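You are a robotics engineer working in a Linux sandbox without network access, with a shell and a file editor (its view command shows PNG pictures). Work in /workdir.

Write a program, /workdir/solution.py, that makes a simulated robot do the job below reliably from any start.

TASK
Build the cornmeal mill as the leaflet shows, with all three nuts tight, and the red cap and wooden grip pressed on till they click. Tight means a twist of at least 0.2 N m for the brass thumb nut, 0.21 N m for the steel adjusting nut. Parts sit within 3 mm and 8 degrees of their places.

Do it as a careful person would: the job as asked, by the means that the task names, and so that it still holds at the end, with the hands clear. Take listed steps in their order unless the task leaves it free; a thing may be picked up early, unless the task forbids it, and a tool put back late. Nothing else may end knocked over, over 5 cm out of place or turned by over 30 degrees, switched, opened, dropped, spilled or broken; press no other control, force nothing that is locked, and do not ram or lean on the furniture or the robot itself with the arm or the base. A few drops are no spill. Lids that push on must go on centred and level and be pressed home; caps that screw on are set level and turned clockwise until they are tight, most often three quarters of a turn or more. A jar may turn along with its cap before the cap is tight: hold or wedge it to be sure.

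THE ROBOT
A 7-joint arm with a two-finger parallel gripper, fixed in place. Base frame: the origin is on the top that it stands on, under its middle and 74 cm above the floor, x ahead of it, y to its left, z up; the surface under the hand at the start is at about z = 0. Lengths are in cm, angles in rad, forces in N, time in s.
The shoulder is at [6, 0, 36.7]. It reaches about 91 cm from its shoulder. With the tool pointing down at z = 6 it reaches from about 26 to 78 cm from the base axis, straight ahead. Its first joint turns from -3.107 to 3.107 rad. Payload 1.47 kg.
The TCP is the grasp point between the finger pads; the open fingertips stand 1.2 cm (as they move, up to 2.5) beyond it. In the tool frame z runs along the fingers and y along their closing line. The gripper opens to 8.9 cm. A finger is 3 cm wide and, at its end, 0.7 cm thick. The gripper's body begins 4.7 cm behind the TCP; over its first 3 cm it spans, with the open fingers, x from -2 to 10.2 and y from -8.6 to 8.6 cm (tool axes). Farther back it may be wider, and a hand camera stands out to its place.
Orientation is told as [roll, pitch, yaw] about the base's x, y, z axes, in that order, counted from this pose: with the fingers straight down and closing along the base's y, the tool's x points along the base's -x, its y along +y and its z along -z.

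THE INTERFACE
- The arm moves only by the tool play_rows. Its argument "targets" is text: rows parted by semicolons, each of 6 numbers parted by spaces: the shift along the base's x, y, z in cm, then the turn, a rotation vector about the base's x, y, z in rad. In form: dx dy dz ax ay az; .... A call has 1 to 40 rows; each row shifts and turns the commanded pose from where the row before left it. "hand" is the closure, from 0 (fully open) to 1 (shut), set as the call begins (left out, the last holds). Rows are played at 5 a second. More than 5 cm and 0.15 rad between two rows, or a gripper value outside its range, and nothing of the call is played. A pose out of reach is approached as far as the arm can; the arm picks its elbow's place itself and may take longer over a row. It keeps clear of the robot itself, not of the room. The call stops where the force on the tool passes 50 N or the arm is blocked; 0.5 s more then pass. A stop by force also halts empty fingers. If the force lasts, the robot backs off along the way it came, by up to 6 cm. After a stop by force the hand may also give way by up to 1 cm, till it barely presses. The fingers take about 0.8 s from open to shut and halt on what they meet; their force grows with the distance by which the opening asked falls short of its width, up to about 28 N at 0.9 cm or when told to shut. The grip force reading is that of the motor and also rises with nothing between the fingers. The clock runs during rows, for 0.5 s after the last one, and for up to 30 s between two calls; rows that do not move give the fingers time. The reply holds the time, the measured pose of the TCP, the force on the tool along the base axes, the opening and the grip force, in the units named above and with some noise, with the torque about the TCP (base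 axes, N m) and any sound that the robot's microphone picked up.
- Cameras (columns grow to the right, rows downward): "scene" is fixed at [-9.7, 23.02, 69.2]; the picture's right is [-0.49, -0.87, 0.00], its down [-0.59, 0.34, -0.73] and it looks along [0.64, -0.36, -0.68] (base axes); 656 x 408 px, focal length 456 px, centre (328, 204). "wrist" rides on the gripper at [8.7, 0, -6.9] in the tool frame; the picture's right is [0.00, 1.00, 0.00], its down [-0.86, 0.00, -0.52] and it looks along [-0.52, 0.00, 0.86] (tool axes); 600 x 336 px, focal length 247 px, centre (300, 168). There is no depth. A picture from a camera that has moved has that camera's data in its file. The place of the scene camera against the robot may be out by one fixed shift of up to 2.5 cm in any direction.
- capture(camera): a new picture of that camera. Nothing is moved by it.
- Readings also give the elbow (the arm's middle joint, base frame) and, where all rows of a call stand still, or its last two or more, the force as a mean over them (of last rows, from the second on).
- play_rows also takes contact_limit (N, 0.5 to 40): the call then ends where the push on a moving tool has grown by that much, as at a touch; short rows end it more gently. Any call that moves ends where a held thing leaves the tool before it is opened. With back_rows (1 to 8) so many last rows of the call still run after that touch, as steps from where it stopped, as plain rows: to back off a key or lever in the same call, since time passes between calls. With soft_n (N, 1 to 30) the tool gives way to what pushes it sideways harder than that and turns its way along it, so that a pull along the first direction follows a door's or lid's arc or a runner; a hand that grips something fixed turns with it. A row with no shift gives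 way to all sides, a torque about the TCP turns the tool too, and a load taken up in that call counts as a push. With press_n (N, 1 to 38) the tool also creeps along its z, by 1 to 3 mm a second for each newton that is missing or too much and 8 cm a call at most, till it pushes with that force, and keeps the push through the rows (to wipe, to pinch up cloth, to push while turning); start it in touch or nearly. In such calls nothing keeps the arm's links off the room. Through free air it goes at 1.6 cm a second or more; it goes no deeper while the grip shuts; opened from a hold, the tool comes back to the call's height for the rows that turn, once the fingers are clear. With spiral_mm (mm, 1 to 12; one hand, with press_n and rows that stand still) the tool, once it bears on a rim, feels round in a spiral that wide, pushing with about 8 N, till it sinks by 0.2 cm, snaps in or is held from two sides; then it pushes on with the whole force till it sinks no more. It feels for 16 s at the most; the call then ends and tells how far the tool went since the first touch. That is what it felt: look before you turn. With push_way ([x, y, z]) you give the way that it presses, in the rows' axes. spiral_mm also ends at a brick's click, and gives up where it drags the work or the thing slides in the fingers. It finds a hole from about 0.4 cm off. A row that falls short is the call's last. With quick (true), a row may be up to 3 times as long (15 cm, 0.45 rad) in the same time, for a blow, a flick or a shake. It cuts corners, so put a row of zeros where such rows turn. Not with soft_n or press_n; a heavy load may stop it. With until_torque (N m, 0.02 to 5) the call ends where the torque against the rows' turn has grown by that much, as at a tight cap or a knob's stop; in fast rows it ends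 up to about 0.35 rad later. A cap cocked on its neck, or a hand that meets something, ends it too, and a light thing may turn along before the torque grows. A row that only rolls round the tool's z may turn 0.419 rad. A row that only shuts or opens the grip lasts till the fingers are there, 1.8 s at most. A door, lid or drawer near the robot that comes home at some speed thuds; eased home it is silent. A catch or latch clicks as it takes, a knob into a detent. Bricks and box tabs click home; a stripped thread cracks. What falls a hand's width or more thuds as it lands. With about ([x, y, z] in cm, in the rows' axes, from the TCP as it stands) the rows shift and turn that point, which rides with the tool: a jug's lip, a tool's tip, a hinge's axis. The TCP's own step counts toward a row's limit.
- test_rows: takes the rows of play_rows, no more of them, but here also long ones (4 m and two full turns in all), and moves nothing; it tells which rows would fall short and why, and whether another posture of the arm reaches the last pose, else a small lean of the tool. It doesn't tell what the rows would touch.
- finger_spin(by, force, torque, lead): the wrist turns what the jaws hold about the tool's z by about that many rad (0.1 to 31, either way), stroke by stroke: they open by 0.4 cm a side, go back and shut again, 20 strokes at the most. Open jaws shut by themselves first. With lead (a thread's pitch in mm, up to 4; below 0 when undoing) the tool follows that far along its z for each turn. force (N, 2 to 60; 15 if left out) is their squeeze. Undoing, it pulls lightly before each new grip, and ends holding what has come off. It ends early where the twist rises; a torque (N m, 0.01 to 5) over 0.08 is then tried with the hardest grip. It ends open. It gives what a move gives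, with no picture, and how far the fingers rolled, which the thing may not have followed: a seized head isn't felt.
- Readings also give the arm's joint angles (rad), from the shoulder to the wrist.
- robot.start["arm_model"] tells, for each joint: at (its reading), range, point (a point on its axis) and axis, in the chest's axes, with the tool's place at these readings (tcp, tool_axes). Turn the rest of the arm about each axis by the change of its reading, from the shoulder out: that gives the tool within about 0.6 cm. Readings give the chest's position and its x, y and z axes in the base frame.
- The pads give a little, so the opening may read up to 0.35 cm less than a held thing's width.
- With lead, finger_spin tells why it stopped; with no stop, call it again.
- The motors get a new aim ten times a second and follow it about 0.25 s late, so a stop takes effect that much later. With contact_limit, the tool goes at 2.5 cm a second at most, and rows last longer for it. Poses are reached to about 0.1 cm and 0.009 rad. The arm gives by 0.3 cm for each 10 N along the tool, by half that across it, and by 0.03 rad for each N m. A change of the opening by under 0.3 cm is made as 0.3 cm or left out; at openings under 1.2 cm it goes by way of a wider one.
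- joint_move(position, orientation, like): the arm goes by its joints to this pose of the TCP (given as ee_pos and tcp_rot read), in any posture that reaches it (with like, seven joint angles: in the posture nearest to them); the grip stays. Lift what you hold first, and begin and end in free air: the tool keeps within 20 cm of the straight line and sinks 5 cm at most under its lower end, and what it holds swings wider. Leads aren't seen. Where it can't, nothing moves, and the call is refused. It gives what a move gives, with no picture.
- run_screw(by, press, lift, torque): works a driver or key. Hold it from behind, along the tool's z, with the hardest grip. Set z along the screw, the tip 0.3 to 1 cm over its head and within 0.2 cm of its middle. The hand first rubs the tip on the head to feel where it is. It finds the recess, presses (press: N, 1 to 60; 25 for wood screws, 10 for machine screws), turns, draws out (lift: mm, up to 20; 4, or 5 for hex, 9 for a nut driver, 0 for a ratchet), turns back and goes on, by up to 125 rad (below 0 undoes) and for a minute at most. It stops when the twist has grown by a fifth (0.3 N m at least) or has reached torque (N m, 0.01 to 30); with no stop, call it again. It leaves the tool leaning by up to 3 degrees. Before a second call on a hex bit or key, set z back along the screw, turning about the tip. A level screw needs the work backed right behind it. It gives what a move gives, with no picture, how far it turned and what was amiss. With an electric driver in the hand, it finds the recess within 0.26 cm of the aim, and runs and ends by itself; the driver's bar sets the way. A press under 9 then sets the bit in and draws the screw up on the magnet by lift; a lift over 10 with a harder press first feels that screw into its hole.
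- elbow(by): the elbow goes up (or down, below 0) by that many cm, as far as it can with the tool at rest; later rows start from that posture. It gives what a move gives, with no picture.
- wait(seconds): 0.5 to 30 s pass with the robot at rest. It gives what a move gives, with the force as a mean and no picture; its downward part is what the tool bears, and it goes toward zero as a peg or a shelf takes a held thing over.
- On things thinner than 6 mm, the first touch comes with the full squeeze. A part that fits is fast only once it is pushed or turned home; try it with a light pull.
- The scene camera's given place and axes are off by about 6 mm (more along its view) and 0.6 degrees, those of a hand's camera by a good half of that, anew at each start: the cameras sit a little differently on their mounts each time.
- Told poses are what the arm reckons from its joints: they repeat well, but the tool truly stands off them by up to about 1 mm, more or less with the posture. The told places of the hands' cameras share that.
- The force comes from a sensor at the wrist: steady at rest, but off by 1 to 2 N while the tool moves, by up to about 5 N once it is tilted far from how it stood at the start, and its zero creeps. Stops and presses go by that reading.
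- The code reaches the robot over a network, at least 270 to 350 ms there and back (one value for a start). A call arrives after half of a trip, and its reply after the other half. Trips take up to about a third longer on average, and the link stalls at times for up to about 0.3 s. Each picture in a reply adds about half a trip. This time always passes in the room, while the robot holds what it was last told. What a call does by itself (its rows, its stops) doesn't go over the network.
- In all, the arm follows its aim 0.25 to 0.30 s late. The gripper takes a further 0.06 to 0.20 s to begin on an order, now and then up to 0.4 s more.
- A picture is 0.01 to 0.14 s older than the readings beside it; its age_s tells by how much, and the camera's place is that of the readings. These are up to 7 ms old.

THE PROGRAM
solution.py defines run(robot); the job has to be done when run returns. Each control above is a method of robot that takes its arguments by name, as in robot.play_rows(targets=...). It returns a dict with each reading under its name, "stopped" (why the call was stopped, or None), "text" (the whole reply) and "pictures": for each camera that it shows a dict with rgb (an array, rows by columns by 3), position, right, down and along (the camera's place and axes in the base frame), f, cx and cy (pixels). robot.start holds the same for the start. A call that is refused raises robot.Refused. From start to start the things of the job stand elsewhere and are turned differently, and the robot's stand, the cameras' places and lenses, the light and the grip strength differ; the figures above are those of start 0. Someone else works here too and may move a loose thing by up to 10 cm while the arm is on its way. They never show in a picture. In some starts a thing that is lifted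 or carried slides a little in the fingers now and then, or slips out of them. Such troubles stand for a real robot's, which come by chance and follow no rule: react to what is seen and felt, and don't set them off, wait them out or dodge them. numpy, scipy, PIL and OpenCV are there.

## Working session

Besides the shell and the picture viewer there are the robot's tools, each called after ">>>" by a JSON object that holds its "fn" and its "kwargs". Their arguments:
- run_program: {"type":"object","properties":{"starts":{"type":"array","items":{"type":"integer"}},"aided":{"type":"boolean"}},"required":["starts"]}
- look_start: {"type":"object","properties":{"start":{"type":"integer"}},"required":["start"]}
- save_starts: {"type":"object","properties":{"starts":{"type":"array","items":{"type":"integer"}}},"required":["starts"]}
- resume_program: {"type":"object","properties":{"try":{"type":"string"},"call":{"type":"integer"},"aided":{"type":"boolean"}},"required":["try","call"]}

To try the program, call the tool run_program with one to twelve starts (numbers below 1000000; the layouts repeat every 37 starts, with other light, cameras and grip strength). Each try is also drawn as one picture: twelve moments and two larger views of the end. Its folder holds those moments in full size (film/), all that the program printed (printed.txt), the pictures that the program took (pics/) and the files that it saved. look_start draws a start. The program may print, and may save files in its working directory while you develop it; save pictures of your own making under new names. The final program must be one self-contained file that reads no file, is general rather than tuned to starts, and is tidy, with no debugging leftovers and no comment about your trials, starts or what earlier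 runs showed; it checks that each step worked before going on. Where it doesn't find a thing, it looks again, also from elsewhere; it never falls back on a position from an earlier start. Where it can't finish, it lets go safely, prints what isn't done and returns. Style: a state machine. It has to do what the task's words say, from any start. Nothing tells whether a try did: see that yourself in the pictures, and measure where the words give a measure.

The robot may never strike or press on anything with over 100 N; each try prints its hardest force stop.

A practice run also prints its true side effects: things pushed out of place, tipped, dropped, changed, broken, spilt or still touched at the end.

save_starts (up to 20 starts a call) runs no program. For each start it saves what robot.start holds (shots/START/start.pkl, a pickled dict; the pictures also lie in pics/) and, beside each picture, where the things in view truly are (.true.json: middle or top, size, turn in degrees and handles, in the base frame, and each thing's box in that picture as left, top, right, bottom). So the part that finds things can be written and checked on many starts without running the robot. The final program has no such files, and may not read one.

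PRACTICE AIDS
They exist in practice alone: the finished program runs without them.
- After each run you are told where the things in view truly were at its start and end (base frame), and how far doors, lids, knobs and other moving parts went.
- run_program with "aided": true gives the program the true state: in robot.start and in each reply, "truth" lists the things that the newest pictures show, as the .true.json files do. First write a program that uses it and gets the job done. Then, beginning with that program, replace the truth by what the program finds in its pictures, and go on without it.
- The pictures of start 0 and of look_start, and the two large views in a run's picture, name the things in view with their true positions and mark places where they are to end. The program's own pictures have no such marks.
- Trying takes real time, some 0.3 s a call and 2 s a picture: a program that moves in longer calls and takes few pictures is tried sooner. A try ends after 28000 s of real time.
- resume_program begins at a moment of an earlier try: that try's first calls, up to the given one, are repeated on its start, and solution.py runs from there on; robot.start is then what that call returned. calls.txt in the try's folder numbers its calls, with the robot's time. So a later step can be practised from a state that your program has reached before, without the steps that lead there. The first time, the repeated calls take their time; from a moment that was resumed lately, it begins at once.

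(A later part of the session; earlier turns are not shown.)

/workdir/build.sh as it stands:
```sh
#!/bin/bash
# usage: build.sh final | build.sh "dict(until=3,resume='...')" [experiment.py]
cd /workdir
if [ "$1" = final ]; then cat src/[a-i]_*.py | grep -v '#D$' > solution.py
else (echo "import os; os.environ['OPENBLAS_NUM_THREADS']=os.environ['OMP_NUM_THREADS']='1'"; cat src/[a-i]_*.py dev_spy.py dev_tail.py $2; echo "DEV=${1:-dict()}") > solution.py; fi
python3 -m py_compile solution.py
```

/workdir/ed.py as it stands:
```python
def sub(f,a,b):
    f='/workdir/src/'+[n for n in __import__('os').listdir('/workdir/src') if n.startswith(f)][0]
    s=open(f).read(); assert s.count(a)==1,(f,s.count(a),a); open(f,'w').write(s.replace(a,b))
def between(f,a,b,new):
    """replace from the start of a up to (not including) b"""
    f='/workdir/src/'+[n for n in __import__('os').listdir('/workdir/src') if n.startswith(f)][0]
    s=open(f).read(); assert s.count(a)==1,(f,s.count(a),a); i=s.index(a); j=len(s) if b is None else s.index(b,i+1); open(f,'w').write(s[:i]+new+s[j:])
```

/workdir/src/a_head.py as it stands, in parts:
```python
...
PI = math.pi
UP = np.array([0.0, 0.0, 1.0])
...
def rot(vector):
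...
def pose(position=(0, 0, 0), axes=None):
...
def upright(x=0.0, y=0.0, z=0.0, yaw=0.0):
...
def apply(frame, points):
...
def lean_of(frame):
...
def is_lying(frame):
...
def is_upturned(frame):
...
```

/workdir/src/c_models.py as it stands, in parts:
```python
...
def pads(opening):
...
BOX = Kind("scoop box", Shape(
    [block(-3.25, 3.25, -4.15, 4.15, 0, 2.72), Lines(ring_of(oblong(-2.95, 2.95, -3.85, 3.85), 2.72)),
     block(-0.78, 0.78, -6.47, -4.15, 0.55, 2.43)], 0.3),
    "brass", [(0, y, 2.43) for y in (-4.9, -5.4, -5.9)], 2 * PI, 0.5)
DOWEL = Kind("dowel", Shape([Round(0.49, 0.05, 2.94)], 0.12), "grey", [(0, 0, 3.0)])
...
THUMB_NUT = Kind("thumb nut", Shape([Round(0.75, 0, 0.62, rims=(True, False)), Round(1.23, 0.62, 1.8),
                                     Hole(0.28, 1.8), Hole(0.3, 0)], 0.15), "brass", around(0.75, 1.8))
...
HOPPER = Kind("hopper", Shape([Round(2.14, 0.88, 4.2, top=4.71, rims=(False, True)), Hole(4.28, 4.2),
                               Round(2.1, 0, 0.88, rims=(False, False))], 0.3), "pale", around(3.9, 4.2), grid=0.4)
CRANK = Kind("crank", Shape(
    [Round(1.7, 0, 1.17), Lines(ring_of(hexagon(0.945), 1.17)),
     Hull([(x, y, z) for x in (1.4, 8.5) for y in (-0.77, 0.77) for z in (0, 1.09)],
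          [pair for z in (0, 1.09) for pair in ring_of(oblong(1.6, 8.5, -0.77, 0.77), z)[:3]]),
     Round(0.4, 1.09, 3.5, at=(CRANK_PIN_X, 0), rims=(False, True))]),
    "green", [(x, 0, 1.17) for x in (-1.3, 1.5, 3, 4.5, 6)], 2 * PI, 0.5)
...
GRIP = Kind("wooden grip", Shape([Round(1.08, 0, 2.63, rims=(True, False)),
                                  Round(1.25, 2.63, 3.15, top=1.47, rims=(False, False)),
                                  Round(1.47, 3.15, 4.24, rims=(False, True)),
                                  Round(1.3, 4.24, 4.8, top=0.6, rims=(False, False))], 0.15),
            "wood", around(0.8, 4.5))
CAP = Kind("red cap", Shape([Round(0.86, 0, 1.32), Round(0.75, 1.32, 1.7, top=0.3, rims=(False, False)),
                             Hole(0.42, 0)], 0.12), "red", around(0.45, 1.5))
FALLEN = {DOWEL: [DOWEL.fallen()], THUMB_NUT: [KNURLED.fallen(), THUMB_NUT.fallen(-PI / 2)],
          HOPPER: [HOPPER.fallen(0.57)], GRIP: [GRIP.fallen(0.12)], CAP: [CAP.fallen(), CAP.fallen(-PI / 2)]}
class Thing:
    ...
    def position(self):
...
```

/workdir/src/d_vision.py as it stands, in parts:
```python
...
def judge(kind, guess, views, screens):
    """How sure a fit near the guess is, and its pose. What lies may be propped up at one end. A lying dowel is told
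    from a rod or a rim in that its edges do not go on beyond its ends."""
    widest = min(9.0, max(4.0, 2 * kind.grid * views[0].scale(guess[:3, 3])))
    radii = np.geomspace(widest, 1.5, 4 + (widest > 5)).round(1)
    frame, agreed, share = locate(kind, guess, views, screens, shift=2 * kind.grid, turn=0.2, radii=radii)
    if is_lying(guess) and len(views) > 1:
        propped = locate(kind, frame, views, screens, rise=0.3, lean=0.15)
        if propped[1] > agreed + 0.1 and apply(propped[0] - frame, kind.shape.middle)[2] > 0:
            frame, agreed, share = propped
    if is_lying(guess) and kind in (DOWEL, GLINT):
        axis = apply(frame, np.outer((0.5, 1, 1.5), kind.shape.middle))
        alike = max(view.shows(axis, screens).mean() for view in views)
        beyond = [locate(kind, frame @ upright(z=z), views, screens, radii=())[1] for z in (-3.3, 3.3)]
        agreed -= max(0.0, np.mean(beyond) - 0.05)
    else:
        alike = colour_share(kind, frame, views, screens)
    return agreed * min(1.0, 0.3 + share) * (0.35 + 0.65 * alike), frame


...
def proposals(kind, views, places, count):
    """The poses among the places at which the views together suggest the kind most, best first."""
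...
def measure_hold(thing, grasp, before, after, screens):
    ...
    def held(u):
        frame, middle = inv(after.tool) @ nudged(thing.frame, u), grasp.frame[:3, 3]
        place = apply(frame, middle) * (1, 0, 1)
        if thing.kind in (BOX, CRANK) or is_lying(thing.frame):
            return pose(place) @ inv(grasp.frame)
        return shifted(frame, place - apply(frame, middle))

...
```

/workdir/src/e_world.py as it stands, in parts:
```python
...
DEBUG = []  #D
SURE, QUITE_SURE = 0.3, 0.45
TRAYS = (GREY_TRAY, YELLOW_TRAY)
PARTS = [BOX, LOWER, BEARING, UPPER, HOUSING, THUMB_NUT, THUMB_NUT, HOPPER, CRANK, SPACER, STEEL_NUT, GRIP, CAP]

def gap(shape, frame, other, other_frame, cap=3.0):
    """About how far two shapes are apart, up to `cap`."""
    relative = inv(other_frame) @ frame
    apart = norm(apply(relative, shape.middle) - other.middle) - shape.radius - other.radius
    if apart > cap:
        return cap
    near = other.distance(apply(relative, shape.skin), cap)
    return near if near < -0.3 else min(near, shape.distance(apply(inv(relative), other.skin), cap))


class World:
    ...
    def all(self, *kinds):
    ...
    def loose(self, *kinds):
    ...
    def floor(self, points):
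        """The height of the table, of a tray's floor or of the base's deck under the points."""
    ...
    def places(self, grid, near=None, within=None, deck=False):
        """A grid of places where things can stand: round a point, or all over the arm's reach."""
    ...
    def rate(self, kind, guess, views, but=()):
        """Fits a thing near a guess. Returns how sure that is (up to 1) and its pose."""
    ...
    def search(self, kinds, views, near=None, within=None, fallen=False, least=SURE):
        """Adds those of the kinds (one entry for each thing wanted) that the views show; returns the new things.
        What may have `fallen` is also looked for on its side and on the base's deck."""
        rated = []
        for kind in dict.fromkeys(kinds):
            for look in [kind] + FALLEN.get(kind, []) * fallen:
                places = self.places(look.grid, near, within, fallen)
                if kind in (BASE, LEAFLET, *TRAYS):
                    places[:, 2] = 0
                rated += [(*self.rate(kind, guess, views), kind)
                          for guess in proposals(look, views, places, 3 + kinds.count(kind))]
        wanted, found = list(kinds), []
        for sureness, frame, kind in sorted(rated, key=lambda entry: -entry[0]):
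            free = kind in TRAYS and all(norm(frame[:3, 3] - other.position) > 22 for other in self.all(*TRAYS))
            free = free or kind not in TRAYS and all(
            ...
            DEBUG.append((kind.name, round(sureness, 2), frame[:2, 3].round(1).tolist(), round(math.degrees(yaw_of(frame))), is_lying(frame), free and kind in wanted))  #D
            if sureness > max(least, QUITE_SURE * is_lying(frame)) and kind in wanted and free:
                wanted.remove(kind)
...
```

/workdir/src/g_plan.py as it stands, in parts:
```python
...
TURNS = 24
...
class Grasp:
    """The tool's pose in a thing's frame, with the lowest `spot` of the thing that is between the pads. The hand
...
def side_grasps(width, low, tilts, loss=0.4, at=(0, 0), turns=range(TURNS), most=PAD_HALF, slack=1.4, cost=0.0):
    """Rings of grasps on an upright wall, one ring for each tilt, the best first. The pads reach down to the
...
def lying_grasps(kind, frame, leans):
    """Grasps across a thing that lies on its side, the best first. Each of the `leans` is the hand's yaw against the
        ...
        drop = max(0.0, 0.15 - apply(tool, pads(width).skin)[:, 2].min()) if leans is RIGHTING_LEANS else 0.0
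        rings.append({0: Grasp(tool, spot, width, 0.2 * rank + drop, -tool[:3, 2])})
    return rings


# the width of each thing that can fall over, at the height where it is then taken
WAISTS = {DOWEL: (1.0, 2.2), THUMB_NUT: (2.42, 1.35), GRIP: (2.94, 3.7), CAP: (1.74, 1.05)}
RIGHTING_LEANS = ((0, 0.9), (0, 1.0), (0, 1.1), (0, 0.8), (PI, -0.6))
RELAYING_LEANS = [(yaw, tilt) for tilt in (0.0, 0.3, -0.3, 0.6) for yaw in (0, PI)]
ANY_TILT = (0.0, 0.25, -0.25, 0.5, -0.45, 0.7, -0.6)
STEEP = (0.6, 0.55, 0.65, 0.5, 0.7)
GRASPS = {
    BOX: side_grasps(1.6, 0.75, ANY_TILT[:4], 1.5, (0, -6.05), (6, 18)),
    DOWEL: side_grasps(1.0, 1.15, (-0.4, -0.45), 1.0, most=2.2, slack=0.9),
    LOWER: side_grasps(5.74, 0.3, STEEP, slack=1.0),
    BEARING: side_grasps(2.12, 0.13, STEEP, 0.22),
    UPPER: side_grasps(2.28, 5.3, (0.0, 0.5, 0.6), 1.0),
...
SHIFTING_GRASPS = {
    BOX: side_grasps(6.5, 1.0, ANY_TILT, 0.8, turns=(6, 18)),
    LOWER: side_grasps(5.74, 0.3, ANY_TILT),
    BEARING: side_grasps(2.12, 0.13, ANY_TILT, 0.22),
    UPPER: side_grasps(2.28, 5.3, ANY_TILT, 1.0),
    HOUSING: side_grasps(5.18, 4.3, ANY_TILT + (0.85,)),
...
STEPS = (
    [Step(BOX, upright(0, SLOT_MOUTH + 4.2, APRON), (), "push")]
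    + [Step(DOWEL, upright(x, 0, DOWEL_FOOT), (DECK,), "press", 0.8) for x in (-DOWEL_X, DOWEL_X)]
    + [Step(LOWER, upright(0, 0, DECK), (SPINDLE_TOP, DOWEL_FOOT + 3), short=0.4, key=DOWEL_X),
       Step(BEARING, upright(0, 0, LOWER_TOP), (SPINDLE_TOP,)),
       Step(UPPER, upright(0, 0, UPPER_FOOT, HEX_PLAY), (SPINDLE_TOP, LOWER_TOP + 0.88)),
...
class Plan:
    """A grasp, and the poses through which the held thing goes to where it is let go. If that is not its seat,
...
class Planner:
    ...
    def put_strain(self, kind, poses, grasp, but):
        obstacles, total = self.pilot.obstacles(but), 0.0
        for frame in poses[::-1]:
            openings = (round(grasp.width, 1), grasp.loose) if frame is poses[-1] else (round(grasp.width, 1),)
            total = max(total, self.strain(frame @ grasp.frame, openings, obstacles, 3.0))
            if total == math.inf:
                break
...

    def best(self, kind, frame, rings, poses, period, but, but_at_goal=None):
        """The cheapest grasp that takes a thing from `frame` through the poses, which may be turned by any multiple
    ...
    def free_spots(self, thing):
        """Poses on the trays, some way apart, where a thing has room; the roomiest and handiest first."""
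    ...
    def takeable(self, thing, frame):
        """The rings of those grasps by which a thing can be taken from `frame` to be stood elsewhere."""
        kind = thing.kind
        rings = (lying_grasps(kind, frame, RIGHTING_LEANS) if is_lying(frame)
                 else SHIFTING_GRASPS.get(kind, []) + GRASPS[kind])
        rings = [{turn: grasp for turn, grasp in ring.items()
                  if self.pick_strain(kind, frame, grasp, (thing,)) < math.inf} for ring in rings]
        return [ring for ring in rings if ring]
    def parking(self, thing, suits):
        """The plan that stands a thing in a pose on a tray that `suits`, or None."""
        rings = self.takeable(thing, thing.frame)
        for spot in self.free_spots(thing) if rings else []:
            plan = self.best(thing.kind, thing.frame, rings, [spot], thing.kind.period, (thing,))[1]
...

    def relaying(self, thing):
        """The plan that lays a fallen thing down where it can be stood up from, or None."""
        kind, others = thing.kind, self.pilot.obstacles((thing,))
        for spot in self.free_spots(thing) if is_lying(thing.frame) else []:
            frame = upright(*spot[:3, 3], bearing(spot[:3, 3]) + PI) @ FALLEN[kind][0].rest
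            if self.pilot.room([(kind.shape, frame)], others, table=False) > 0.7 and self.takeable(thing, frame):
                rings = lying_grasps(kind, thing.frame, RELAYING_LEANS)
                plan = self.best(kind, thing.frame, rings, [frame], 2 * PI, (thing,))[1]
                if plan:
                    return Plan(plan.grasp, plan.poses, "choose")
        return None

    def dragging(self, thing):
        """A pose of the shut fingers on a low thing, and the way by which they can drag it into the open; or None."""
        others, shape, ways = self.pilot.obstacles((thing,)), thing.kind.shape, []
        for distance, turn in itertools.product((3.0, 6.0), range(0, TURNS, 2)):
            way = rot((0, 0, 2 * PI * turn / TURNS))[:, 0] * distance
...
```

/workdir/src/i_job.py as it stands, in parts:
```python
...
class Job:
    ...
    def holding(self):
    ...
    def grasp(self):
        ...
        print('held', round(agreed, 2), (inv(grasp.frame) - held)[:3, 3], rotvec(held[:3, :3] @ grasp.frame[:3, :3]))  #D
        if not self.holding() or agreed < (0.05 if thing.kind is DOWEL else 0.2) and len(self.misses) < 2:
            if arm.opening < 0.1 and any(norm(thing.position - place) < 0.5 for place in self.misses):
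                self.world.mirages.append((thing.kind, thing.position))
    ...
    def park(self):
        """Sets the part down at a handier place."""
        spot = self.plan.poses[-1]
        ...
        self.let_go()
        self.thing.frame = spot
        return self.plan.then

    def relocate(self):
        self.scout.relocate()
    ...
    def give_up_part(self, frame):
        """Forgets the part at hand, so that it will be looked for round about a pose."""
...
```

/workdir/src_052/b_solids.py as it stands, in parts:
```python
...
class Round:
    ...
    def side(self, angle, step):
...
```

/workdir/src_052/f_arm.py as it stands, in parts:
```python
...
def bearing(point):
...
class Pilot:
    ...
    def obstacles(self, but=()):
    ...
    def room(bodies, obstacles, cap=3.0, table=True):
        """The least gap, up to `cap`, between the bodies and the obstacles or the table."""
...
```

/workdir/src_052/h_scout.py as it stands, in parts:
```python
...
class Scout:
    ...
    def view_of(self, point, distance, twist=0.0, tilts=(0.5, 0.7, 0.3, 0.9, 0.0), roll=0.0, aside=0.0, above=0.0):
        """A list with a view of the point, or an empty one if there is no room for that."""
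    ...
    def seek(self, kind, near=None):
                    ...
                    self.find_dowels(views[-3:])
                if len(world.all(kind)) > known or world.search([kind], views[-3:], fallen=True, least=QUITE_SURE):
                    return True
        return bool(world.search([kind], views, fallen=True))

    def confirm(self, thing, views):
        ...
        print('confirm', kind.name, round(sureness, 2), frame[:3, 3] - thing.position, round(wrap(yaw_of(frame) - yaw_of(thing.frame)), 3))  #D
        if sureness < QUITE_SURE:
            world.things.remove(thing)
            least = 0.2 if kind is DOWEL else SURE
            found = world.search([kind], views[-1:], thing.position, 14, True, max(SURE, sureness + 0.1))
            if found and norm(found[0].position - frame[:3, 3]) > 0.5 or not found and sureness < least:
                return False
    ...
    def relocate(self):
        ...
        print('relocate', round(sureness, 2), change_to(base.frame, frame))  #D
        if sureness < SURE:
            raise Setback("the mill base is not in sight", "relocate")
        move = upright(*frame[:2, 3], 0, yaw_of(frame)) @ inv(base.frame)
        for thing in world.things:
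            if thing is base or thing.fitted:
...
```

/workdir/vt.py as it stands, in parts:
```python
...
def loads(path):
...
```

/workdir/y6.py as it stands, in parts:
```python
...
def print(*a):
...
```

```bash
cd /workdir && cat > e1.py <<'EOF'
exec(open('ed.py').read())
# planner
sub('g','''# the width of each thing that can fall over''','''def upturned_grasps(kind):
    """Rings of grasps on a thing that stands on its head, so steep that it can be laid on its side."""
    flip, rings = pose(kind.height * UP, rot((0, PI, 0))), []
    for ring in side_grasps(WAISTS[kind][0], 0.15, (0.9, 1.0, 0.8, -0.6), 0.45, turns=(0,)):
        grasp = ring[0]
        tools = {turn: upright(yaw=2 * PI * turn / TURNS) @ flip @ grasp.frame for turn in range(TURNS)}
        rings.append({turn: Grasp(tool, apply(flip, grasp.spot), grasp.width, grasp.cost, -tool[:3, 2])
                      for turn, tool in tools.items()})
    return rings


# the width of each thing that can fall over''')
sub('g','''        obstacles, total = self.pilot.obstacles(but), 0.0
        for frame in poses[::-1]:
''','''        obstacles, total = self.pilot.obstacles(but), 0.0
        if is_lying(poses[-1]) and abs((poses[-1] @ grasp.frame)[2, 1]) > 0.14:
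            return math.inf
        for frame in poses[::-1]:
''')
sub('g','''        kind = thing.kind
        rings = (lying_grasps(kind, frame, RIGHTING_LEANS) if is_lying(frame)
                 else SHIFTING_GRASPS.get(kind, []) + GRASPS[kind])
''','''        kind = thing.kind
        rings = SHIFTING_GRASPS.get(kind, []) + GRASPS[kind]
        if is_lying(frame) and kind in WAISTS:
            rings = [] if is_upturned(frame) else lying_grasps(kind, frame, RIGHTING_LEANS)
''')
between('g','''    def relaying(self, thing):''','''    def dragging''','''    def relaying(self, thing):
        """The plan that lays a fallen thing on its side where it can be stood up from, or None."""
        kind, others = thing.kind, self.pilot.obstacles((thing,))
        if not is_lying(thing.frame) or kind not in WAISTS:
            return None
        rings, period = ((upturned_grasps(kind), 0.0) if is_upturned(thing.frame)
                         else (lying_grasps(kind, thing.frame, RELAYING_LEANS), 2 * PI))
        for spot in self.free_spots(thing):
            frame = upright(*spot[:3, 3], bearing(spot[:3, 3]) + PI) @ FALLEN[kind][0].rest
            if self.pilot.room([(kind.shape, frame)], others, table=False) > 0.7 and self.takeable(thing, frame):
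                plan = self.best(kind, thing.frame, rings, [frame], period, (thing,))[1]
                if plan:
                    return Plan(plan.grasp, plan.poses, "choose")
        return None

''')
# vision
sub('d','''    if is_lying(guess) and len(views) > 1:''','''    if is_lying(guess) and not is_upturned(guess) and len(views) > 1:''')
sub('d','''        if thing.kind in (BOX, CRANK) or is_lying(thing.frame):''','''        if thing.kind in (BOX, CRANK) or is_lying(thing.frame):''')
# world
sub('e','''max(least, QUITE_SURE * is_lying(frame))''','''max(least, QUITE_SURE * (kind is DOWEL and is_lying(frame)))''')
sub('e','''SURE, QUITE_SURE = 0.3, 0.45
''','''LIKELY, SURE, QUITE_SURE = 0.24, 0.3, 0.45
''')
sub('e','''

def gap(''','''TUMBLERS = (THUMB_NUT, HOPPER, GRIP, CAP)


def gap(''')
# scout
sub('h','''                if len(world.all(kind)) > known or world.search([kind], views[-3:], fallen=True, least=QUITE_SURE):
                    return True
        return bool(world.search([kind], views, fallen=True))
''','''                if len(world.all(kind)) > known or self.find(kind, views[-3:], QUITE_SURE):
                    return True
        return self.find(kind, views, SURE)

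    def find(self, kind, views, least):
        """Adds a thing that may have fallen, if the views show it, and tells whether they do."""
        if kind not in TUMBLERS:
            return bool(self.world.search([kind], views, fallen=True, least=least))
        return any(map(self.inspect, self.world.search([kind], views, fallen=True, least=LIKELY)))

    def inspect(self, thing):
        """Sees from close by and from three sides which way up a thing is. If it is not there, it is forgotten."""
        world, kind, place = self.world, thing.kind, thing.position
        middle = apply(thing.frame, kind.shape.middle)
        views = [view for twist in (0.0, 1.3, -1.3) for view in self.view_of(middle, 14 + 2 * kind.shape.radius, twist)]
        guesses = [thing.frame]
        for look in [kind] + FALLEN[kind]:
            guesses += proposals(look, views, world.places(look.grid, middle, 3, True), 2)
            guesses += [upright(*middle[:2], world.floor(middle[None])[0], yaw) @ look.rest
                        for yaw in np.arange(0, look.period or 0.1, PI / 8)]
        rated = [world.rate(kind, guess, views, (thing,)) for guess in guesses]
        sureness, thing.frame = max(rated, key=lambda entry: entry[0] - 0.03 * is_lying(entry[1]))
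        print('inspect', len(views), round(sureness, 2), round(math.degrees(lean_of(thing.frame))), apply(thing.frame, kind.shape.middle), [round(max([0] + [s for s, f in rated if is_lying(f) + is_upturned(f) == n]), 2) for n in range(3)])  #D
        if sureness < SURE + 0.05:
            world.things.remove(thing)
            world.mirages.append((kind, place))
        return thing in world.things
''')
sub('h','''        if sureness < QUITE_SURE:
            world.things.remove(thing)
            least = 0.2 if kind is DOWEL else SURE
            found = world.search([kind], views[-1:], thing.position, 14, True, max(SURE, sureness + 0.1))
''','''        if kind in TUMBLERS and is_lying(thing.frame):
            if sureness < 0.15:
                world.things.remove(thing)
                return False
        elif sureness < QUITE_SURE:
            world.things.remove(thing)
            least = 0.2 if kind is DOWEL else SURE
            found = world.search([kind], views[-1:], thing.position, 14, True, max(SURE, sureness + 0.1))
            if found and kind in TUMBLERS and is_lying(found[0].frame):
                return self.inspect(found[0]) and False
''')
EOF
python3 e1.py && sed -n 1,400p src/f_arm.py
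```

```text
# ---------------------------------------------------------------- the arm

DOWNWARD = np.diag([-1.0, 1.0, -1.0])
TOOL_GIVE = np.diag([0.015, 0.015, 0.03])
JOINT_GIVE = np.diag(0.01 / np.array([1500, 1500, 1000, 1000, 1000, 800, 800]))
FELL_SHORT = "out of reach, approached as far as the arm can"
REFUSED = "refused"
EASY = np.array([PI, PI, 0, PI, 0, PI, 2.2])
HANDY_WRIST = 2.7


class Setback(Exception):
    """A step did not go as meant. `retry` names the state that takes it up."""

    def __init__(self, reason, retry="recover"):
        super().__init__(reason)
        self.retry = retry


def hand_axes(yaw, tilt=0.0, roll=0.0):
    """The tool's axes. At yaw 0 the camera is on the -x side; a positive tilt raises it over the fingers."""
    return rot((0, 0, yaw)) @ rot((0, tilt, 0)) @ rot((roll, 0, 0)) @ DOWNWARD


def bearing(point):
    return math.atan2(point[1] - ARM_AXIS[1], point[0] - ARM_AXIS[0])


class Kinematics:
    """The arm's joints, from the model that the robot tells."""

    def __init__(self, start):
        model, chest = start["arm_model"], np.array(start["chest position"])
        self.rest, self.limits = np.array(model["at"]), np.array(model["range"]).T
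        self.points, self.axes = np.array(model["point"]) + chest, np.array(model["axis"], float)
        self.axes /= np.linalg.norm(self.axes, axis=1)[:, None]
        self.tool = pose(model["tcp"] + chest, Rotation.from_matrix(np.array(model["tool_axes"]).T).as_matrix())

    def forward(self, joints):
        """The tool's pose, and a point on each joint's axis with its direction."""
        turn, shift, points, axes = np.eye(3), np.zeros(3), np.empty((7, 3)), np.empty((7, 3))
        for k, change in enumerate(joints - self.rest):
            points[k], axes[k] = turn @ self.points[k] + shift, turn @ self.axes[k]
            turn = turn @ rot(self.axes[k] * change)
            shift = points[k] - turn @ self.points[k]
        return pose(shift, turn) @ self.tool, points, axes

    def solve(self, target, seed=None, wrist=2.95):
        """Joint angles for a pose, well inside their ranges and with the elbow upright; None if there are none.
        The last joint keeps within `wrist`."""
        heading = bearing(target[:3, 3] - 24 * target[:3, 2])
        if seed is None:
            seed = (heading, 0.3, 0, 1.4, 0, 0.9, wrap(heading - math.atan2(-target[0, 1], target[1, 1]) - PI))
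        joints = np.array(seed, float)
        for _ in range(40):
            tool, points, axes = self.forward(joints)
            error = np.r_[(target[:3, 3] - tool[:3, 3]) / 30, rotvec(target[:3, :3] @ tool[:3, :3].T)]
            slopes = np.vstack([np.cross(axes, tool[:3, 3] - points).T / 30, axes.T])
            pull = (np.clip(joints, -EASY, EASY) - joints) * (0, 0, 0.3, 0.6, 0.15, 0, 0.6)
            damping = np.eye(6) * (1e-5 + 0.05 * error @ error)
            change = pull + slopes.T @ np.linalg.solve(slopes @ slopes.T + damping, error - slopes @ pull)
            if np.abs(change).max() < 4e-3 and np.abs(error).max() < 1e-3:
                break
            joints += change * min(1.0, 0.5 / np.abs(change).max())
            joints[:6] = np.clip(joints[:6], self.limits[0, :6] + 0.08, self.limits[1, :6] - 0.08)
            joints[6] = wrap(joints[6])
        return joints if np.abs(error).max() < 2e-3 and joints[3] > 0.55 and abs(joints[6]) < wrist else None

    def give(self, joints):
        """The matrix that tells how far a force moves the fingertips: a push from below also moves them outward."""
        tool, points, axes = self.forward(joints)
        levers = np.cross(axes, apply(tool, (0, 0, 2)) - points)
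        return levers.T @ JOINT_GIVE @ levers + tool[:3, :3] @ TOOL_GIVE @ tool[:3, :3].T

    def links(self, joints):
        """The tool's pose, and the middles of balls of 5 cm radius that cover the forearm and the wrist."""
        tool, points, axes = self.forward(joints)
        forearm = points[5] - np.arange(0, 36, 3.0)[:, None] * axes[4]
        wrist = tool[:3, 3] - np.array([[21.0], [24.0], [27.0]]) * tool[:3, 2]
        return tool, np.vstack([forearm, wrist, (points[5] + wrist[1]) / 2])


class Arm:
    """The robot's controls, in terms of poses. `aim` is the commanded pose, about which the tool wanders a little."""

    def __init__(self, robot):
        self.robot, self.reading, self.kinematics = robot, robot.start, Kinematics(robot.start)
        self.aim, self.correction, self.clicks = self.tool, np.eye(4), 0

    @property
    def tool(self):
        return pose(self.reading["ee_pos"], hand_axes(*self.reading["tcp_rot"][::-1]))

    @property
    def joints(self):
        return np.array(self.reading["joint angles"])

    @property
    def opening(self):
        return self.reading["opening"]

    @property
    def force(self):
        return np.array(self.reading["wrist_force"])

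    @property
    def twist(self):
        return self.reading["moment"][2]

    def call(self, control, **arguments):
        """Works one of the robot's controls; tells why it was stopped or refused, if it was."""
        try:
            self.reading = getattr(self.robot, control)(**arguments)
        except self.robot.Refused as refusal:
            return f"{REFUSED}: {refusal}"
        self.clicks += "snap" in str(self.reading.get("heard"))
        return self.reading["stopped"] or self.reading.get(FELL_SHORT)

    def play(self, rows, **options):
        """Plays up to 40 rows that lie on one line; tells why they were stopped, if they were."""
        text = ";".join(" ".join(f"{value:.5f}" for value in row) for row in rows)
        stopped = self.call("play_rows", targets=text, **options)
        whole, tool = np.sum(rows, 0), self.tool
        for part in (slice(0, 3), slice(3, 6)) if stopped else ():
            got = change_to(self.aim, tool)[part] @ whole[part] / max(1e-12, whole[part] @ whole[part])
            whole[part] *= np.clip(got, -0.5, 1.2)
        self.aim = nudged(self.aim, whole)
        unloaded = shifted(tool, -self.kinematics.give(self.joints) @ self.force)
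        slack = change_to(self.aim, unloaded)
        if "now the measured one" in self.reading["text"] or norm(slack[:3]) > 2.5 or norm(slack[3:]) > 0.15:
            self.aim = tool
        elif "press_n" in options:
            self.aim = unloaded
        return stopped

    def line(self, target, step=2.0, turn=0.12, **options):
        whole = change_to(self.aim, target)
        count = min(40, max(1, math.ceil(max(norm(whole[:3]) / step, norm(whole[3:]) / turn))))
        return self.play([whole / count] * count, **options)

    def shift(self, shift, step=2.0, **options):
        return self.line(shifted(self.aim, shift), step, **options)

    def press(self, place, most, floor, idle):
        """Pushes down along the upright line through `place`, by stages, till the tool has sunk to the height
        `floor`, something clicks, or it sinks no more under the force `most`. `idle` is the force reading without a
        touch."""
        clicks = self.clicks
        for _ in range(40):
            height, felt, give = self.tool[2, 3], self.force - idle, self.kinematics.give(self.joints)
            more = min(4.0, most - felt[2])
            target = shifted(place, -give @ np.r_[0.6 * felt[:2], max(0.0, felt[2]) + more])
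            target[2, 3] = self.aim[2, 3] - more * give[2, 2]
            stopped = self.line(target, 0.08)
            rests = more < 2 and self.tool[2, 3] > height - 0.015
            if stopped or rests or self.clicks > clicks or self.tool[2, 3] < floor:
                break

    def turn(self, angle, step=0.4, sink=0.0, **options):
        """Turns the tool about the upright through it, counter-clockwise, as it sinks by `sink`."""
        count = min(40, max(1, math.ceil(abs(angle) / step)))
        return self.play([np.array([0, 0, -sink, 0, 0, angle]) / count] * count, **options)

    def swing(self, target, joints):
        """Moves to a pose by the joints or, where the robot finds no such way, warily along the straight line."""
        angles = Rotation.from_matrix(target[:3, :3] @ DOWNWARD).as_euler("xyz")
        stopped = self.call("joint_move", position=target[:3, 3].tolist(), orientation=angles.tolist(),
                            like=joints.tolist())
        if stopped and stopped.startswith(REFUSED):
            return self.line(target, 3.0, contact_limit=10)
        self.aim = self.tool if stopped else target
        return stopped

    def unwind(self):
        """Turns the wrist away from its limit, and sets the elbow upright."""
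        if abs(self.joints[2]) > 0.5:
            self.turn(math.copysign(1.8, self.joints[6]))
            self.call("elbow", by=25)

    def grip(self, opening):
        self.play([np.zeros(6)] * 4, hand=float(np.clip(1 - opening / WIDEST, 0, 1)))

    def rest(self, seconds=0.5):
        self.call("wait", seconds=seconds)

    def look(self):
        self.rest()
        return View(self.robot.capture(camera="wrist")["pictures"]["wrist"], self.opening, self.correction)


class Pilot:
    """Keeps the arm clear of things. `load` is the held thing's shape with its pose in the tool's frame."""

    def __init__(self, arm, kinematics, world):
        self.arm, self.kinematics, self.world = arm, kinematics, world

    def obstacles(self, but=()):
        found = [(thing.kind.shape, thing.frame) for thing in self.world.things if thing not in but]
        return found + [(STAND, np.eye(4))] + [(WALL, thing.frame) for thing in self.world.all(LEAFLET)]

    @staticmethod
    def room(bodies, obstacles, cap=3.0, table=True):
        """The least gap, up to `cap`, between the bodies and the obstacles or the table."""
        for shape, frame in bodies:
            if table:
                cap = min(cap, float((shape.skin @ frame[2, :3]).min() + frame[2, 3]))
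            for other, other_frame in obstacles:
                cap = gap(shape, frame, other, other_frame, cap)
                if cap < 0:
                    return cap
        return cap

    def arm_room(self, joints, obstacles, cap=3.0):
        balls = self.kinematics.links(joints)[1]
        return min(shape.distance(apply(inv(frame), balls), cap + 5) for shape, frame in obstacles
                   if shape is not STAND) - 5 if len(obstacles) > 1 else cap

    def room_at(self, joints, opening, load, obstacles, cap=3.0, tool=None):
        tool = self.kinematics.forward(joints)[0] if tool is None else tool
        bodies = [(pads(opening), tool), (hand(opening), tool)] + ([(load[0], tool @ load[1])] if load else [])
        return min(self.room(bodies, obstacles, cap), self.arm_room(joints, obstacles, cap))

    def waypoints(self, first, second, level):
        """Postures from one posture to another, by the joints; with `level`, such that what is held stays upright."""
        kinematics, change = self.kinematics, second - first
        legs = math.ceil(max(abs(change[0]) / 1.2, np.abs(change).max() / (0.7 if level else 3.2), 0.1))
        postures = [first + change * leg / legs for leg in range(legs + 1)]
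        ends = [kinematics.forward(joints)[0] for joints in (first, second)]
        for leg in range(1, legs if level else 1):
            tool = kinematics.forward(postures[leg])[0]
            turn = tool[:3, :3] @ ends[0][:3, :3].T
            axes = rot((0, 0, math.atan2(turn[1, 0] - turn[0, 1], turn[0, 0] + turn[1, 1]))) @ ends[0][:3, :3]
            place = (*tool[:2, 3], max(tool[2, 3], min(end[2, 3] for end in ends)))
            better = kinematics.solve(pose(place, axes), postures[leg])
            if better is not None and np.abs(better - postures[leg]).max() < 0.9:
                postures[leg] = better
        return postures

    def route(self, start, goal, opening, load=None, but=()):
        """Postures that lead clear of all things from over one posture to over another, as low as can be; or None."""
        obstacles, forward = self.obstacles(but), self.kinematics.forward
        ends = [self.room_at(joints, opening, load, obstacles) for joints in (start, goal)]

        def clear(first, second, margin, straight=False):
            tool, shift = forward(first)[0], forward(second)[0][:3, 3] - forward(first)[0][:3, 3]
            count = int(max(norm(shift) / 1.5, np.abs(second - first).max() / 0.07)) + 2
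            return all(self.room_at(first + share * (second - first), opening, load, obstacles, margin + 0.1,
                                    shifted(tool, share * shift) if straight else None) > margin
                       for share in np.arange(1, count + 1) * 0.618 % 1)

        def climb(joints, height):
            """Postures that lead up to a height: straight up, and then inward where the arm's reach ends."""
            tool = forward(joints)[0]
            rise, inward = height - tool[2, 3], -rot((0, 0, bearing(tool[:3, 3])))[:, 0]
            if rise < 1:
                return [joints]
            for way in (0, 4, 8, 12, -4, -8):
                for seed in (joints, None):
                    top = self.kinematics.solve(shifted(tool, rise * UP + way * inward), seed)
                    if top is not None:
                        below = (self.kinematics.solve(shifted(tool, up * UP), joints) for up in np.arange(rise, 0, -3))
                        return [next((each for each in below if each is not None), joints), top] if way else [top]
            return None

        lowest = min(forward(joints)[0][2, 3] for joints in (start, goal))
        for height in lowest + np.arange(0, 40, 3.0):
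            up, down = climb(start, height), climb(goal, height)
            if up is None or down is None:
                continue
            postures = up + self.waypoints(up[-1], down[-1], load is not None)[1:-1] + down[::-1]
            if (all(clear(*leg, 2.0) for leg in zip(postures, postures[1:]))
                    and (up[0] is start or clear(start, up[0], min(0.6, ends[0] - 0.2), True))
                    and (down[0] is goal or clear(down[0], goal, min(0.6, ends[1] - 0.2), True))):
                return postures
        return None

    def travel(self, target, load=None, but=(), joints=None):
        """Takes the tool to a pose: straight up, across by the joints and straight down."""
        arm, forward = self.arm, self.kinematics.forward
        goal = self.kinematics.solve(target) if joints is None else joints
        for _ in range(3):
            start = arm.joints
            postures = None if goal is None else self.route(start, goal, round(arm.opening, 1), load, but)
            if postures is None:
                raise Setback("there is no clear way")
            stopped = postures[0] is not start and arm.line(forward(postures[0])[0], 3.0)
            if stopped or np.abs(arm.joints - postures[0]).max() < 0.3:
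                break
        for posture in postures[1:]:
            stopped = stopped or arm.swing(forward(posture)[0], posture)
        stopped = stopped or (postures[-1] is not goal and arm.line(target, 3.0))
        if stopped:
            raise Setback(f"the arm was stopped on its way ({stopped})")

    def viewpoint(self, point, distance, twist=0.0, tilt=0.5, roll=0.0, aside=0.0, above=0.0):
        """A pose, with its posture, from which the camera looks at a point; or None if it is not free."""
        axes = hand_axes(bearing(point) + PI + twist, tilt, roll)
        mount = axes @ CAMERA_MOUNT[:3]
        target = pose(point - mount @ [aside, -above, distance, 1], axes)
        joints = self.kinematics.solve(target, wrist=HANDY_WRIST)
        if joints is None or self.room_at(joints, WIDEST, None, self.obstacles()) < 2.5:
            return None
        return target, joints
```

```bash
cd /workdir && cat > e1.py <<'EOF'
exec(open('ed.py').read())
sub('h','''            found = world.search([kind], views[-1:], thing.position, 14, True, max(SURE, sureness + 0.1))
            if found and kind in TUMBLERS and is_lying(found[0].frame):
                return self.inspect(found[0]) and False
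''','''            found = world.search([kind], views[-1:], thing.position, 14, kind not in TUMBLERS,
                                 max(SURE, sureness + 0.1))
''')
sub('h','''        if sureness < SURE + 0.05:
            world.things.remove(thing)
            world.mirages.append((kind, place))
        return thing in world.things
''','''        if sureness < SURE:
            world.things.remove(thing)
        return thing in world.things
''')
sub('h','''        world, kind, place = self.world, thing.kind, thing.position
        middle = apply(thing.frame, kind.shape.middle)
''','''        world, kind, middle = self.world, thing.kind, apply(thing.frame, thing.kind.shape.middle)
''')
sub('i','''        if not self.holding() or agreed < (0.05 if thing.kind is DOWEL else 0.2) and len(self.misses) < 2:
''','''        least = 0.05 if thing.kind is DOWEL or is_lying(thing.frame) else 0.2
        if not self.holding() or agreed < least and len(self.misses) < 2:
''')
sub('i','''        """Sets the part down at a handier place."""''','''        """Sets the part down at a handier place. One that has been turned over may not stay so, and is seen anew."""''')
sub('i','''        self.thing.frame = spot
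        return self.plan.then''','''        self.thing.frame = spot
        if self.thing.kind in TUMBLERS and is_lying(self.origin):
            self.give_up_part(spot)
        return self.plan.then''')
EOF
python3 e1.py && cat > z13.py <<'EOF'
from vt import *
S,W,K,P=loads(sys.argv[1]); rng=np.random.default_rng(1)
for kind,look in ((THUMB_NUT,1),(CAP,1),(HOPPER,0),(THUMB_NUT,0),(CAP,0)):
    thing=W.loose(kind)[0]; old=thing.frame
    for k in range(4):
        F=old if k==0 else P.free_spots(thing)[k*5]
        thing.frame=upright(*F[:3,3],rng.uniform(0,6.3))@FALLEN[kind][look].rest; t0=time.time()
        step=next(s for s in STEPS if s.kind is kind); how='park'
        plan=P.parking(thing,lambda spot:True)
        if not plan: plan=P.relaying(thing); how='relay'
        if plan:
            a,b=thing.frame@plan.grasp.frame,plan.poses[-1]@plan.grasp.frame
            low=lambda T:apply(T,pads(round(plan.grasp.width,1)).skin)[:,2].min().round(2)
            print(kind.name,look,how,thing.position.round(1),'toolz',a[:3,2].round(2),'->',b[:3,2].round(2),'x',b[:3,0].round(2),'low',low(a),low(b),round(time.time()-t0,1))
        else: print(kind.name,look,'NONE',thing.position.round(1),round(time.time()-t0,1))
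        thing.frame=old
EOF
ls runs/056_start0/*.pkl | head -3; export OMP_NUM_THREADS=1 OPENBLAS_NUM_THREADS=1; f=$(ls -tr runs/056_start0/st_*.pkl | head -1); python3 z13.py $(echo $f | sed 's#runs/##; s#.pkl##')
```

```text
runs/056_start0/st_115.pkl
runs/056_start0/st_135.pkl
runs/056_start0/st_158.pkl
thumb nut 1 relay [28.1 13.2  2.2] toolz [ 0.48 -0.69 -0.54] -> [-0.5  -0.2  -0.84] x [ 0.78  0.31 -0.54] low 0.55 0.3 3.4
thumb nut 1 relay [39.6 15.8  2.2] toolz [-0.44 -0.71 -0.54] -> [-0.5  -0.2  -0.84] x [ 0.78  0.31 -0.54] low 0.55 0.3 4.2
thumb nut 1 NONE [ 66.9 -30.3   2.2] 6.4
thumb nut 1 relay [30.9  4.6  2.2] toolz [-0.45 -0.71 -0.54] -> [-0.5  -0.2  -0.84] x [ 0.78  0.31 -0.54] low 0.55 0.3 4.2
red cap 1 NONE [ 63.1 -25.7   2.1] 8.3
red cap 1 relay [ 61.3 -27.5   2.1] toolz [ 0.8   0.26 -0.54] -> [-0.5  -0.2  -0.84] x [ 0.78  0.31 -0.54] low 0.55 -0.07 6.3
red cap 1 NONE [ 71.2 -28.9   2.1] 9.5
red cap 1 NONE [ 68.3 -31.7   2.1] 9.4
hopper 0 park [ 79.8 -30.2   2.2] toolz [ 0.38 -0.04 -0.92] -> [ 0.51  0.34 -0.79] x [ 0.55 -0.84  0.  ] low 5.82 2.69 0.9Traceback (most recent call last):
  File "/workdir/z13.py", line 6, in <module>
    F=old if k==0 else P.free_spots(thing)[k*5]
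                       ~~~~~~~~~~~~~~~~~~~^^^^^
IndexError: list index out of range
```

```bash
cd /workdir && cat > e1.py <<'EOF'
exec(open('ed.py').read())
between('g','''def upturned_grasps''','''# the width of each thing that can fall over''','''def upturned_grasps(kind, tilts):
    """Rings of grasps on a thing that stands on its head."""
    flip, rings = pose(kind.height * UP, rot((0, PI, 0))), []
    for ring in side_grasps(WAISTS[kind][0], 0.15, tilts, 0.45, turns=(0,)):
        grasp = ring[0]
        tools = {turn: upright(yaw=2 * PI * turn / TURNS) @ flip @ grasp.frame for turn in range(TURNS)}
        rings.append({turn: Grasp(tool, apply(flip, grasp.spot), grasp.width, grasp.cost, -tool[:3, 2])
                      for turn, tool in tools.items()})
    return rings


''')
sub('g','''STEEP = (0.6, 0.55, 0.65, 0.5, 0.7)
''','''STEEP, STEEPEST = (0.6, 0.55, 0.65, 0.5, 0.7), (0.9, 1.0, 0.8, -0.6)
''')
sub('g','''            rings = [] if is_upturned(frame) else lying_grasps(kind, frame, RIGHTING_LEANS)
''','''            rings = upturned_grasps(kind, STEEPEST) if is_upturned(frame) else lying_grasps(kind, frame, RIGHTING_LEANS)
''')
sub('g','''taken from `frame` to be stood elsewhere."""''','''taken from `frame` to be stood or laid elsewhere."""''')
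sub('g','''        rings = self.takeable(thing, thing.frame)
        for spot''','''        rings = [] if is_upturned(thing.frame) else self.takeable(thing, thing.frame)
        for spot''')
between('g','''    def relaying(self, thing):''','''    def dragging''','''    def relaying(self, thing):
        """The plan that lays a fallen thing on its side where it can be stood up from, or None. One that stands on
        its head may first have to go to a handier place as it is."""
        kind, others = thing.kind, self.pilot.obstacles((thing,))
        if not is_lying(thing.frame) or kind not in WAISTS:
            return None
        ways = [(lying_grasps(kind, thing.frame, RELAYING_LEANS), 2 * PI, FALLEN[kind][0])]
        if is_upturned(thing.frame):
            ways = [(self.takeable(thing, thing.frame), 0.0, FALLEN[kind][0]),
                    (upturned_grasps(kind, ANY_TILT), 0.0, FALLEN[kind][-1])]
        for (rings, period, look), spot in itertools.product(ways, self.free_spots(thing)):
            frame = upright(*spot[:3, 3], bearing(spot[:3, 3]) + PI) @ look.rest
            free = rings and self.pilot.room([(kind.shape, frame)], others, table=False) > 0.7
            if free and self.takeable(thing, frame):
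                plan = self.best(kind, thing.frame, rings, [frame], period, (thing,))[1]
                if plan:
                    return Plan(plan.grasp, plan.poses, "choose")
        return None

''')
EOF
python3 e1.py; sed -i 's/P.free_spots(thing)\[k\*5\]/(P.free_spots(thing)*20)[k*5]/' z13.py; export OMP_NUM_THREADS=1 OPENBLAS_NUM_THREADS=1; f=$(ls -tr runs/056_start0/st_*.pkl | head -1); python3 z13.py $(echo $f | sed 's#runs/##; s#.pkl##'); cat dr.py
```

```text
thumb nut 1 relay [28.1 13.2  2.2] toolz [ 0.48 -0.69 -0.54] -> [-0.5  -0.2  -0.84] x [ 0.78  0.31 -0.54] low 0.55 0.3 3.0
thumb nut 1 relay [39.6 15.8  2.2] toolz [-0.44 -0.71 -0.54] -> [-0.5  -0.2  -0.84] x [ 0.78  0.31 -0.54] low 0.55 0.3 1.9
thumb nut 1 relay [ 66.9 -30.3   2.2] toolz [ 0. -0. -1.] -> [-0. -0. -1.] x [ 0.98  0.2  -0.  ] low 0.55 0.55 5.0
thumb nut 1 relay [30.9  4.6  2.2] toolz [-0.45 -0.71 -0.54] -> [-0.5  -0.2  -0.84] x [ 0.78  0.31 -0.54] low 0.55 0.3 1.9
red cap 1 relay [ 63.1 -25.7   2.1] toolz [-0.  0. -1.] -> [-0. -0. -1.] x [ 0.6  0.8 -0. ] low 0.55 0.55 7.2
red cap 1 relay [ 61.3 -27.5   2.1] toolz [ 0.8   0.26 -0.54] -> [-0.5  -0.2  -0.84] x [ 0.78  0.31 -0.54] low 0.55 -0.07 3.6
red cap 1 relay [ 71.2 -28.9   2.1] toolz [-0. -0. -1.] -> [-0. -0. -1.] x [ 0.6  0.8 -0. ] low 0.55 0.55 6.7
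red cap 1 relay [ 68.3 -31.7   2.1] toolz [-0.  0. -1.] -> [-0. -0. -1.] x [ 0.6  0.8 -0. ] low 0.55 0.55 5.0
hopper 0 park [ 79.8 -30.2   2.2] toolz [ 0.38 -0.04 -0.92] -> [ 0.51  0.34 -0.79] x [ 0.55 -0.84  0.  ] low 5.82 2.69 0.8
hopper 0 NONE [ 73.7 -30.6   2.2] 0.4
hopper 0 park [ 75.3 -28.5   2.2] toolz [ 0.42  0.45 -0.79] -> [ 0.18 -0.59 -0.79] x [0.96 0.29 0.  ] low 4.7 2.69 0.6
hopper 0 park [ 77.1 -29.9   2.2] toolz [ 0.38 -0.07 -0.92] -> [ 0.15 -0.59 -0.79] x [0.97 0.25 0.  ] low 5.82 2.69 0.6
thumb nut 0 park [28.6 12.4  1.6] toolz [ 0.43 -0.78 -0.45] -> [ 0.22 -0.4  -0.89] x [-0.43  0.78 -0.45] low 1.03 0.39 1.4
thumb nut 0 park [39.4 16.7  1.6] toolz [-0.14  0.55 -0.83] -> [ 0.21 -0.8  -0.56] x [ 0.14 -0.55  0.83] low 1.03 -0.73 0.6
thumb nut 0 park [ 67.2 -31.2   1.6] toolz [ 0.19 -0.53 -0.83] -> [ 0.36  0.74 -0.56] x [0.24 0.51 0.83] low 1.03 -0.73 2.0
thumb nut 0 park [31.8  4.4  1.6] toolz [ 0.54 -0.16 -0.83] -> [ 0.43  0.71 -0.56] x [0.29 0.48 0.83] low 1.03 -0.73 1.9
red cap 0 relay [ 62.5 -26.4   1.3] toolz [-0.  0. -1.] -> [-0. -0. -1.] x [0.99 0.15 0.  ] low 0.66 0.66 4.4
red cap 0 park [ 62.  -28.    1.3] toolz [ 0.73 -0.5  -0.45] -> [ 0.29 -0.34 -0.89] x [-0.58  0.68 -0.45] low 0.66 0.09 1.7
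red cap 0 NONE [ 70.9 -29.7   1.3] 1.4
red cap 0 relay [ 68.4 -32.6   1.3] toolz [ 0.  0. -1.] -> [-0. -0. -1.] x [0.99 0.15 0.  ] low 0.66 0.66 0.3
import sys,re
for r in sys.argv[1:]:
    L=open(f'runs/{r}/log.txt').read().split('######## TEST ')[1:]
    print(r)
    for s in L:
        name=s.split('\n')[0]
        if 'DROPPED' not in s: print('  ',name,'NOT TAKEN'); continue
        a,b=s.split('######## DROPPED',1); h=re.search(r'(\d+\.\d) \[',b).group(1)
        key={'thumb nut':'nut','red cap':'cap','upper burr':'burr','lower burr':'burr','adjusting nut':'nut','wooden grip':'grip','scoop box':'box'}.get(name,name)
        tail=''.join(a.split('\n')[-7:])+b[:1500]
        m=re.findall(key+r'\[([^\]]*)\] y(-?\d+) t(\S+) z([-\d.]+)',tail); m=[x for x in m if float(x[3])<3]
        sb=[l for l in b.split('\n') if re.match(r'\w+: ',l)]
        res=re.search(r'######## (RETAKEN|FAILED)(.*)',b)
        print('  ',name,'h',h,'land',m[0] if m else None,res and res.group(1),res and res.group(2)[-42:].replace('array',''),'|',';'.join(re.sub(r'the (\w+ )?'+key,'',x)[:34] for x in sb[:3]))
    if 'Traceback' in L[-1]: print(L[-1][L[-1].index('Traceback'):][:600])
```

```bash
cd /workdir && cat > e1.py <<'EOF'
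exec(open('ed.py').read())
sub('g','''        rings.append({0: Grasp(tool, spot, width, 0.2 * rank + drop, -tool[:3, 2])})
''','''        if drop < 0.7:
            rings.append({0: Grasp(tool, spot, width, 0.2 * rank + drop, -tool[:3, 2])})
''')
EOF
python3 e1.py; cat > z14.py <<'EOF'
from vt import *
for k in WAISTS: print(k.name,[round(r[0].cost,2) for r in lying_grasps(k,FALLEN[k][0].rest,RIGHTING_LEANS)])
EOF
python3 z14.py; ./build.sh "dict(drops=(7,14,9,8,14,7),save=('seek',),seed=3)" x3.py
```

```text
dowel [0.0, 0.2, 0.4, np.float64(0.64), np.float64(1.23)]
thumb nut [np.float64(0.66), np.float64(0.62), np.float64(0.56)]
wooden grip [0.0, 0.2, 0.4, 0.6, 0.8]
red cap [np.float64(0.86)]
```

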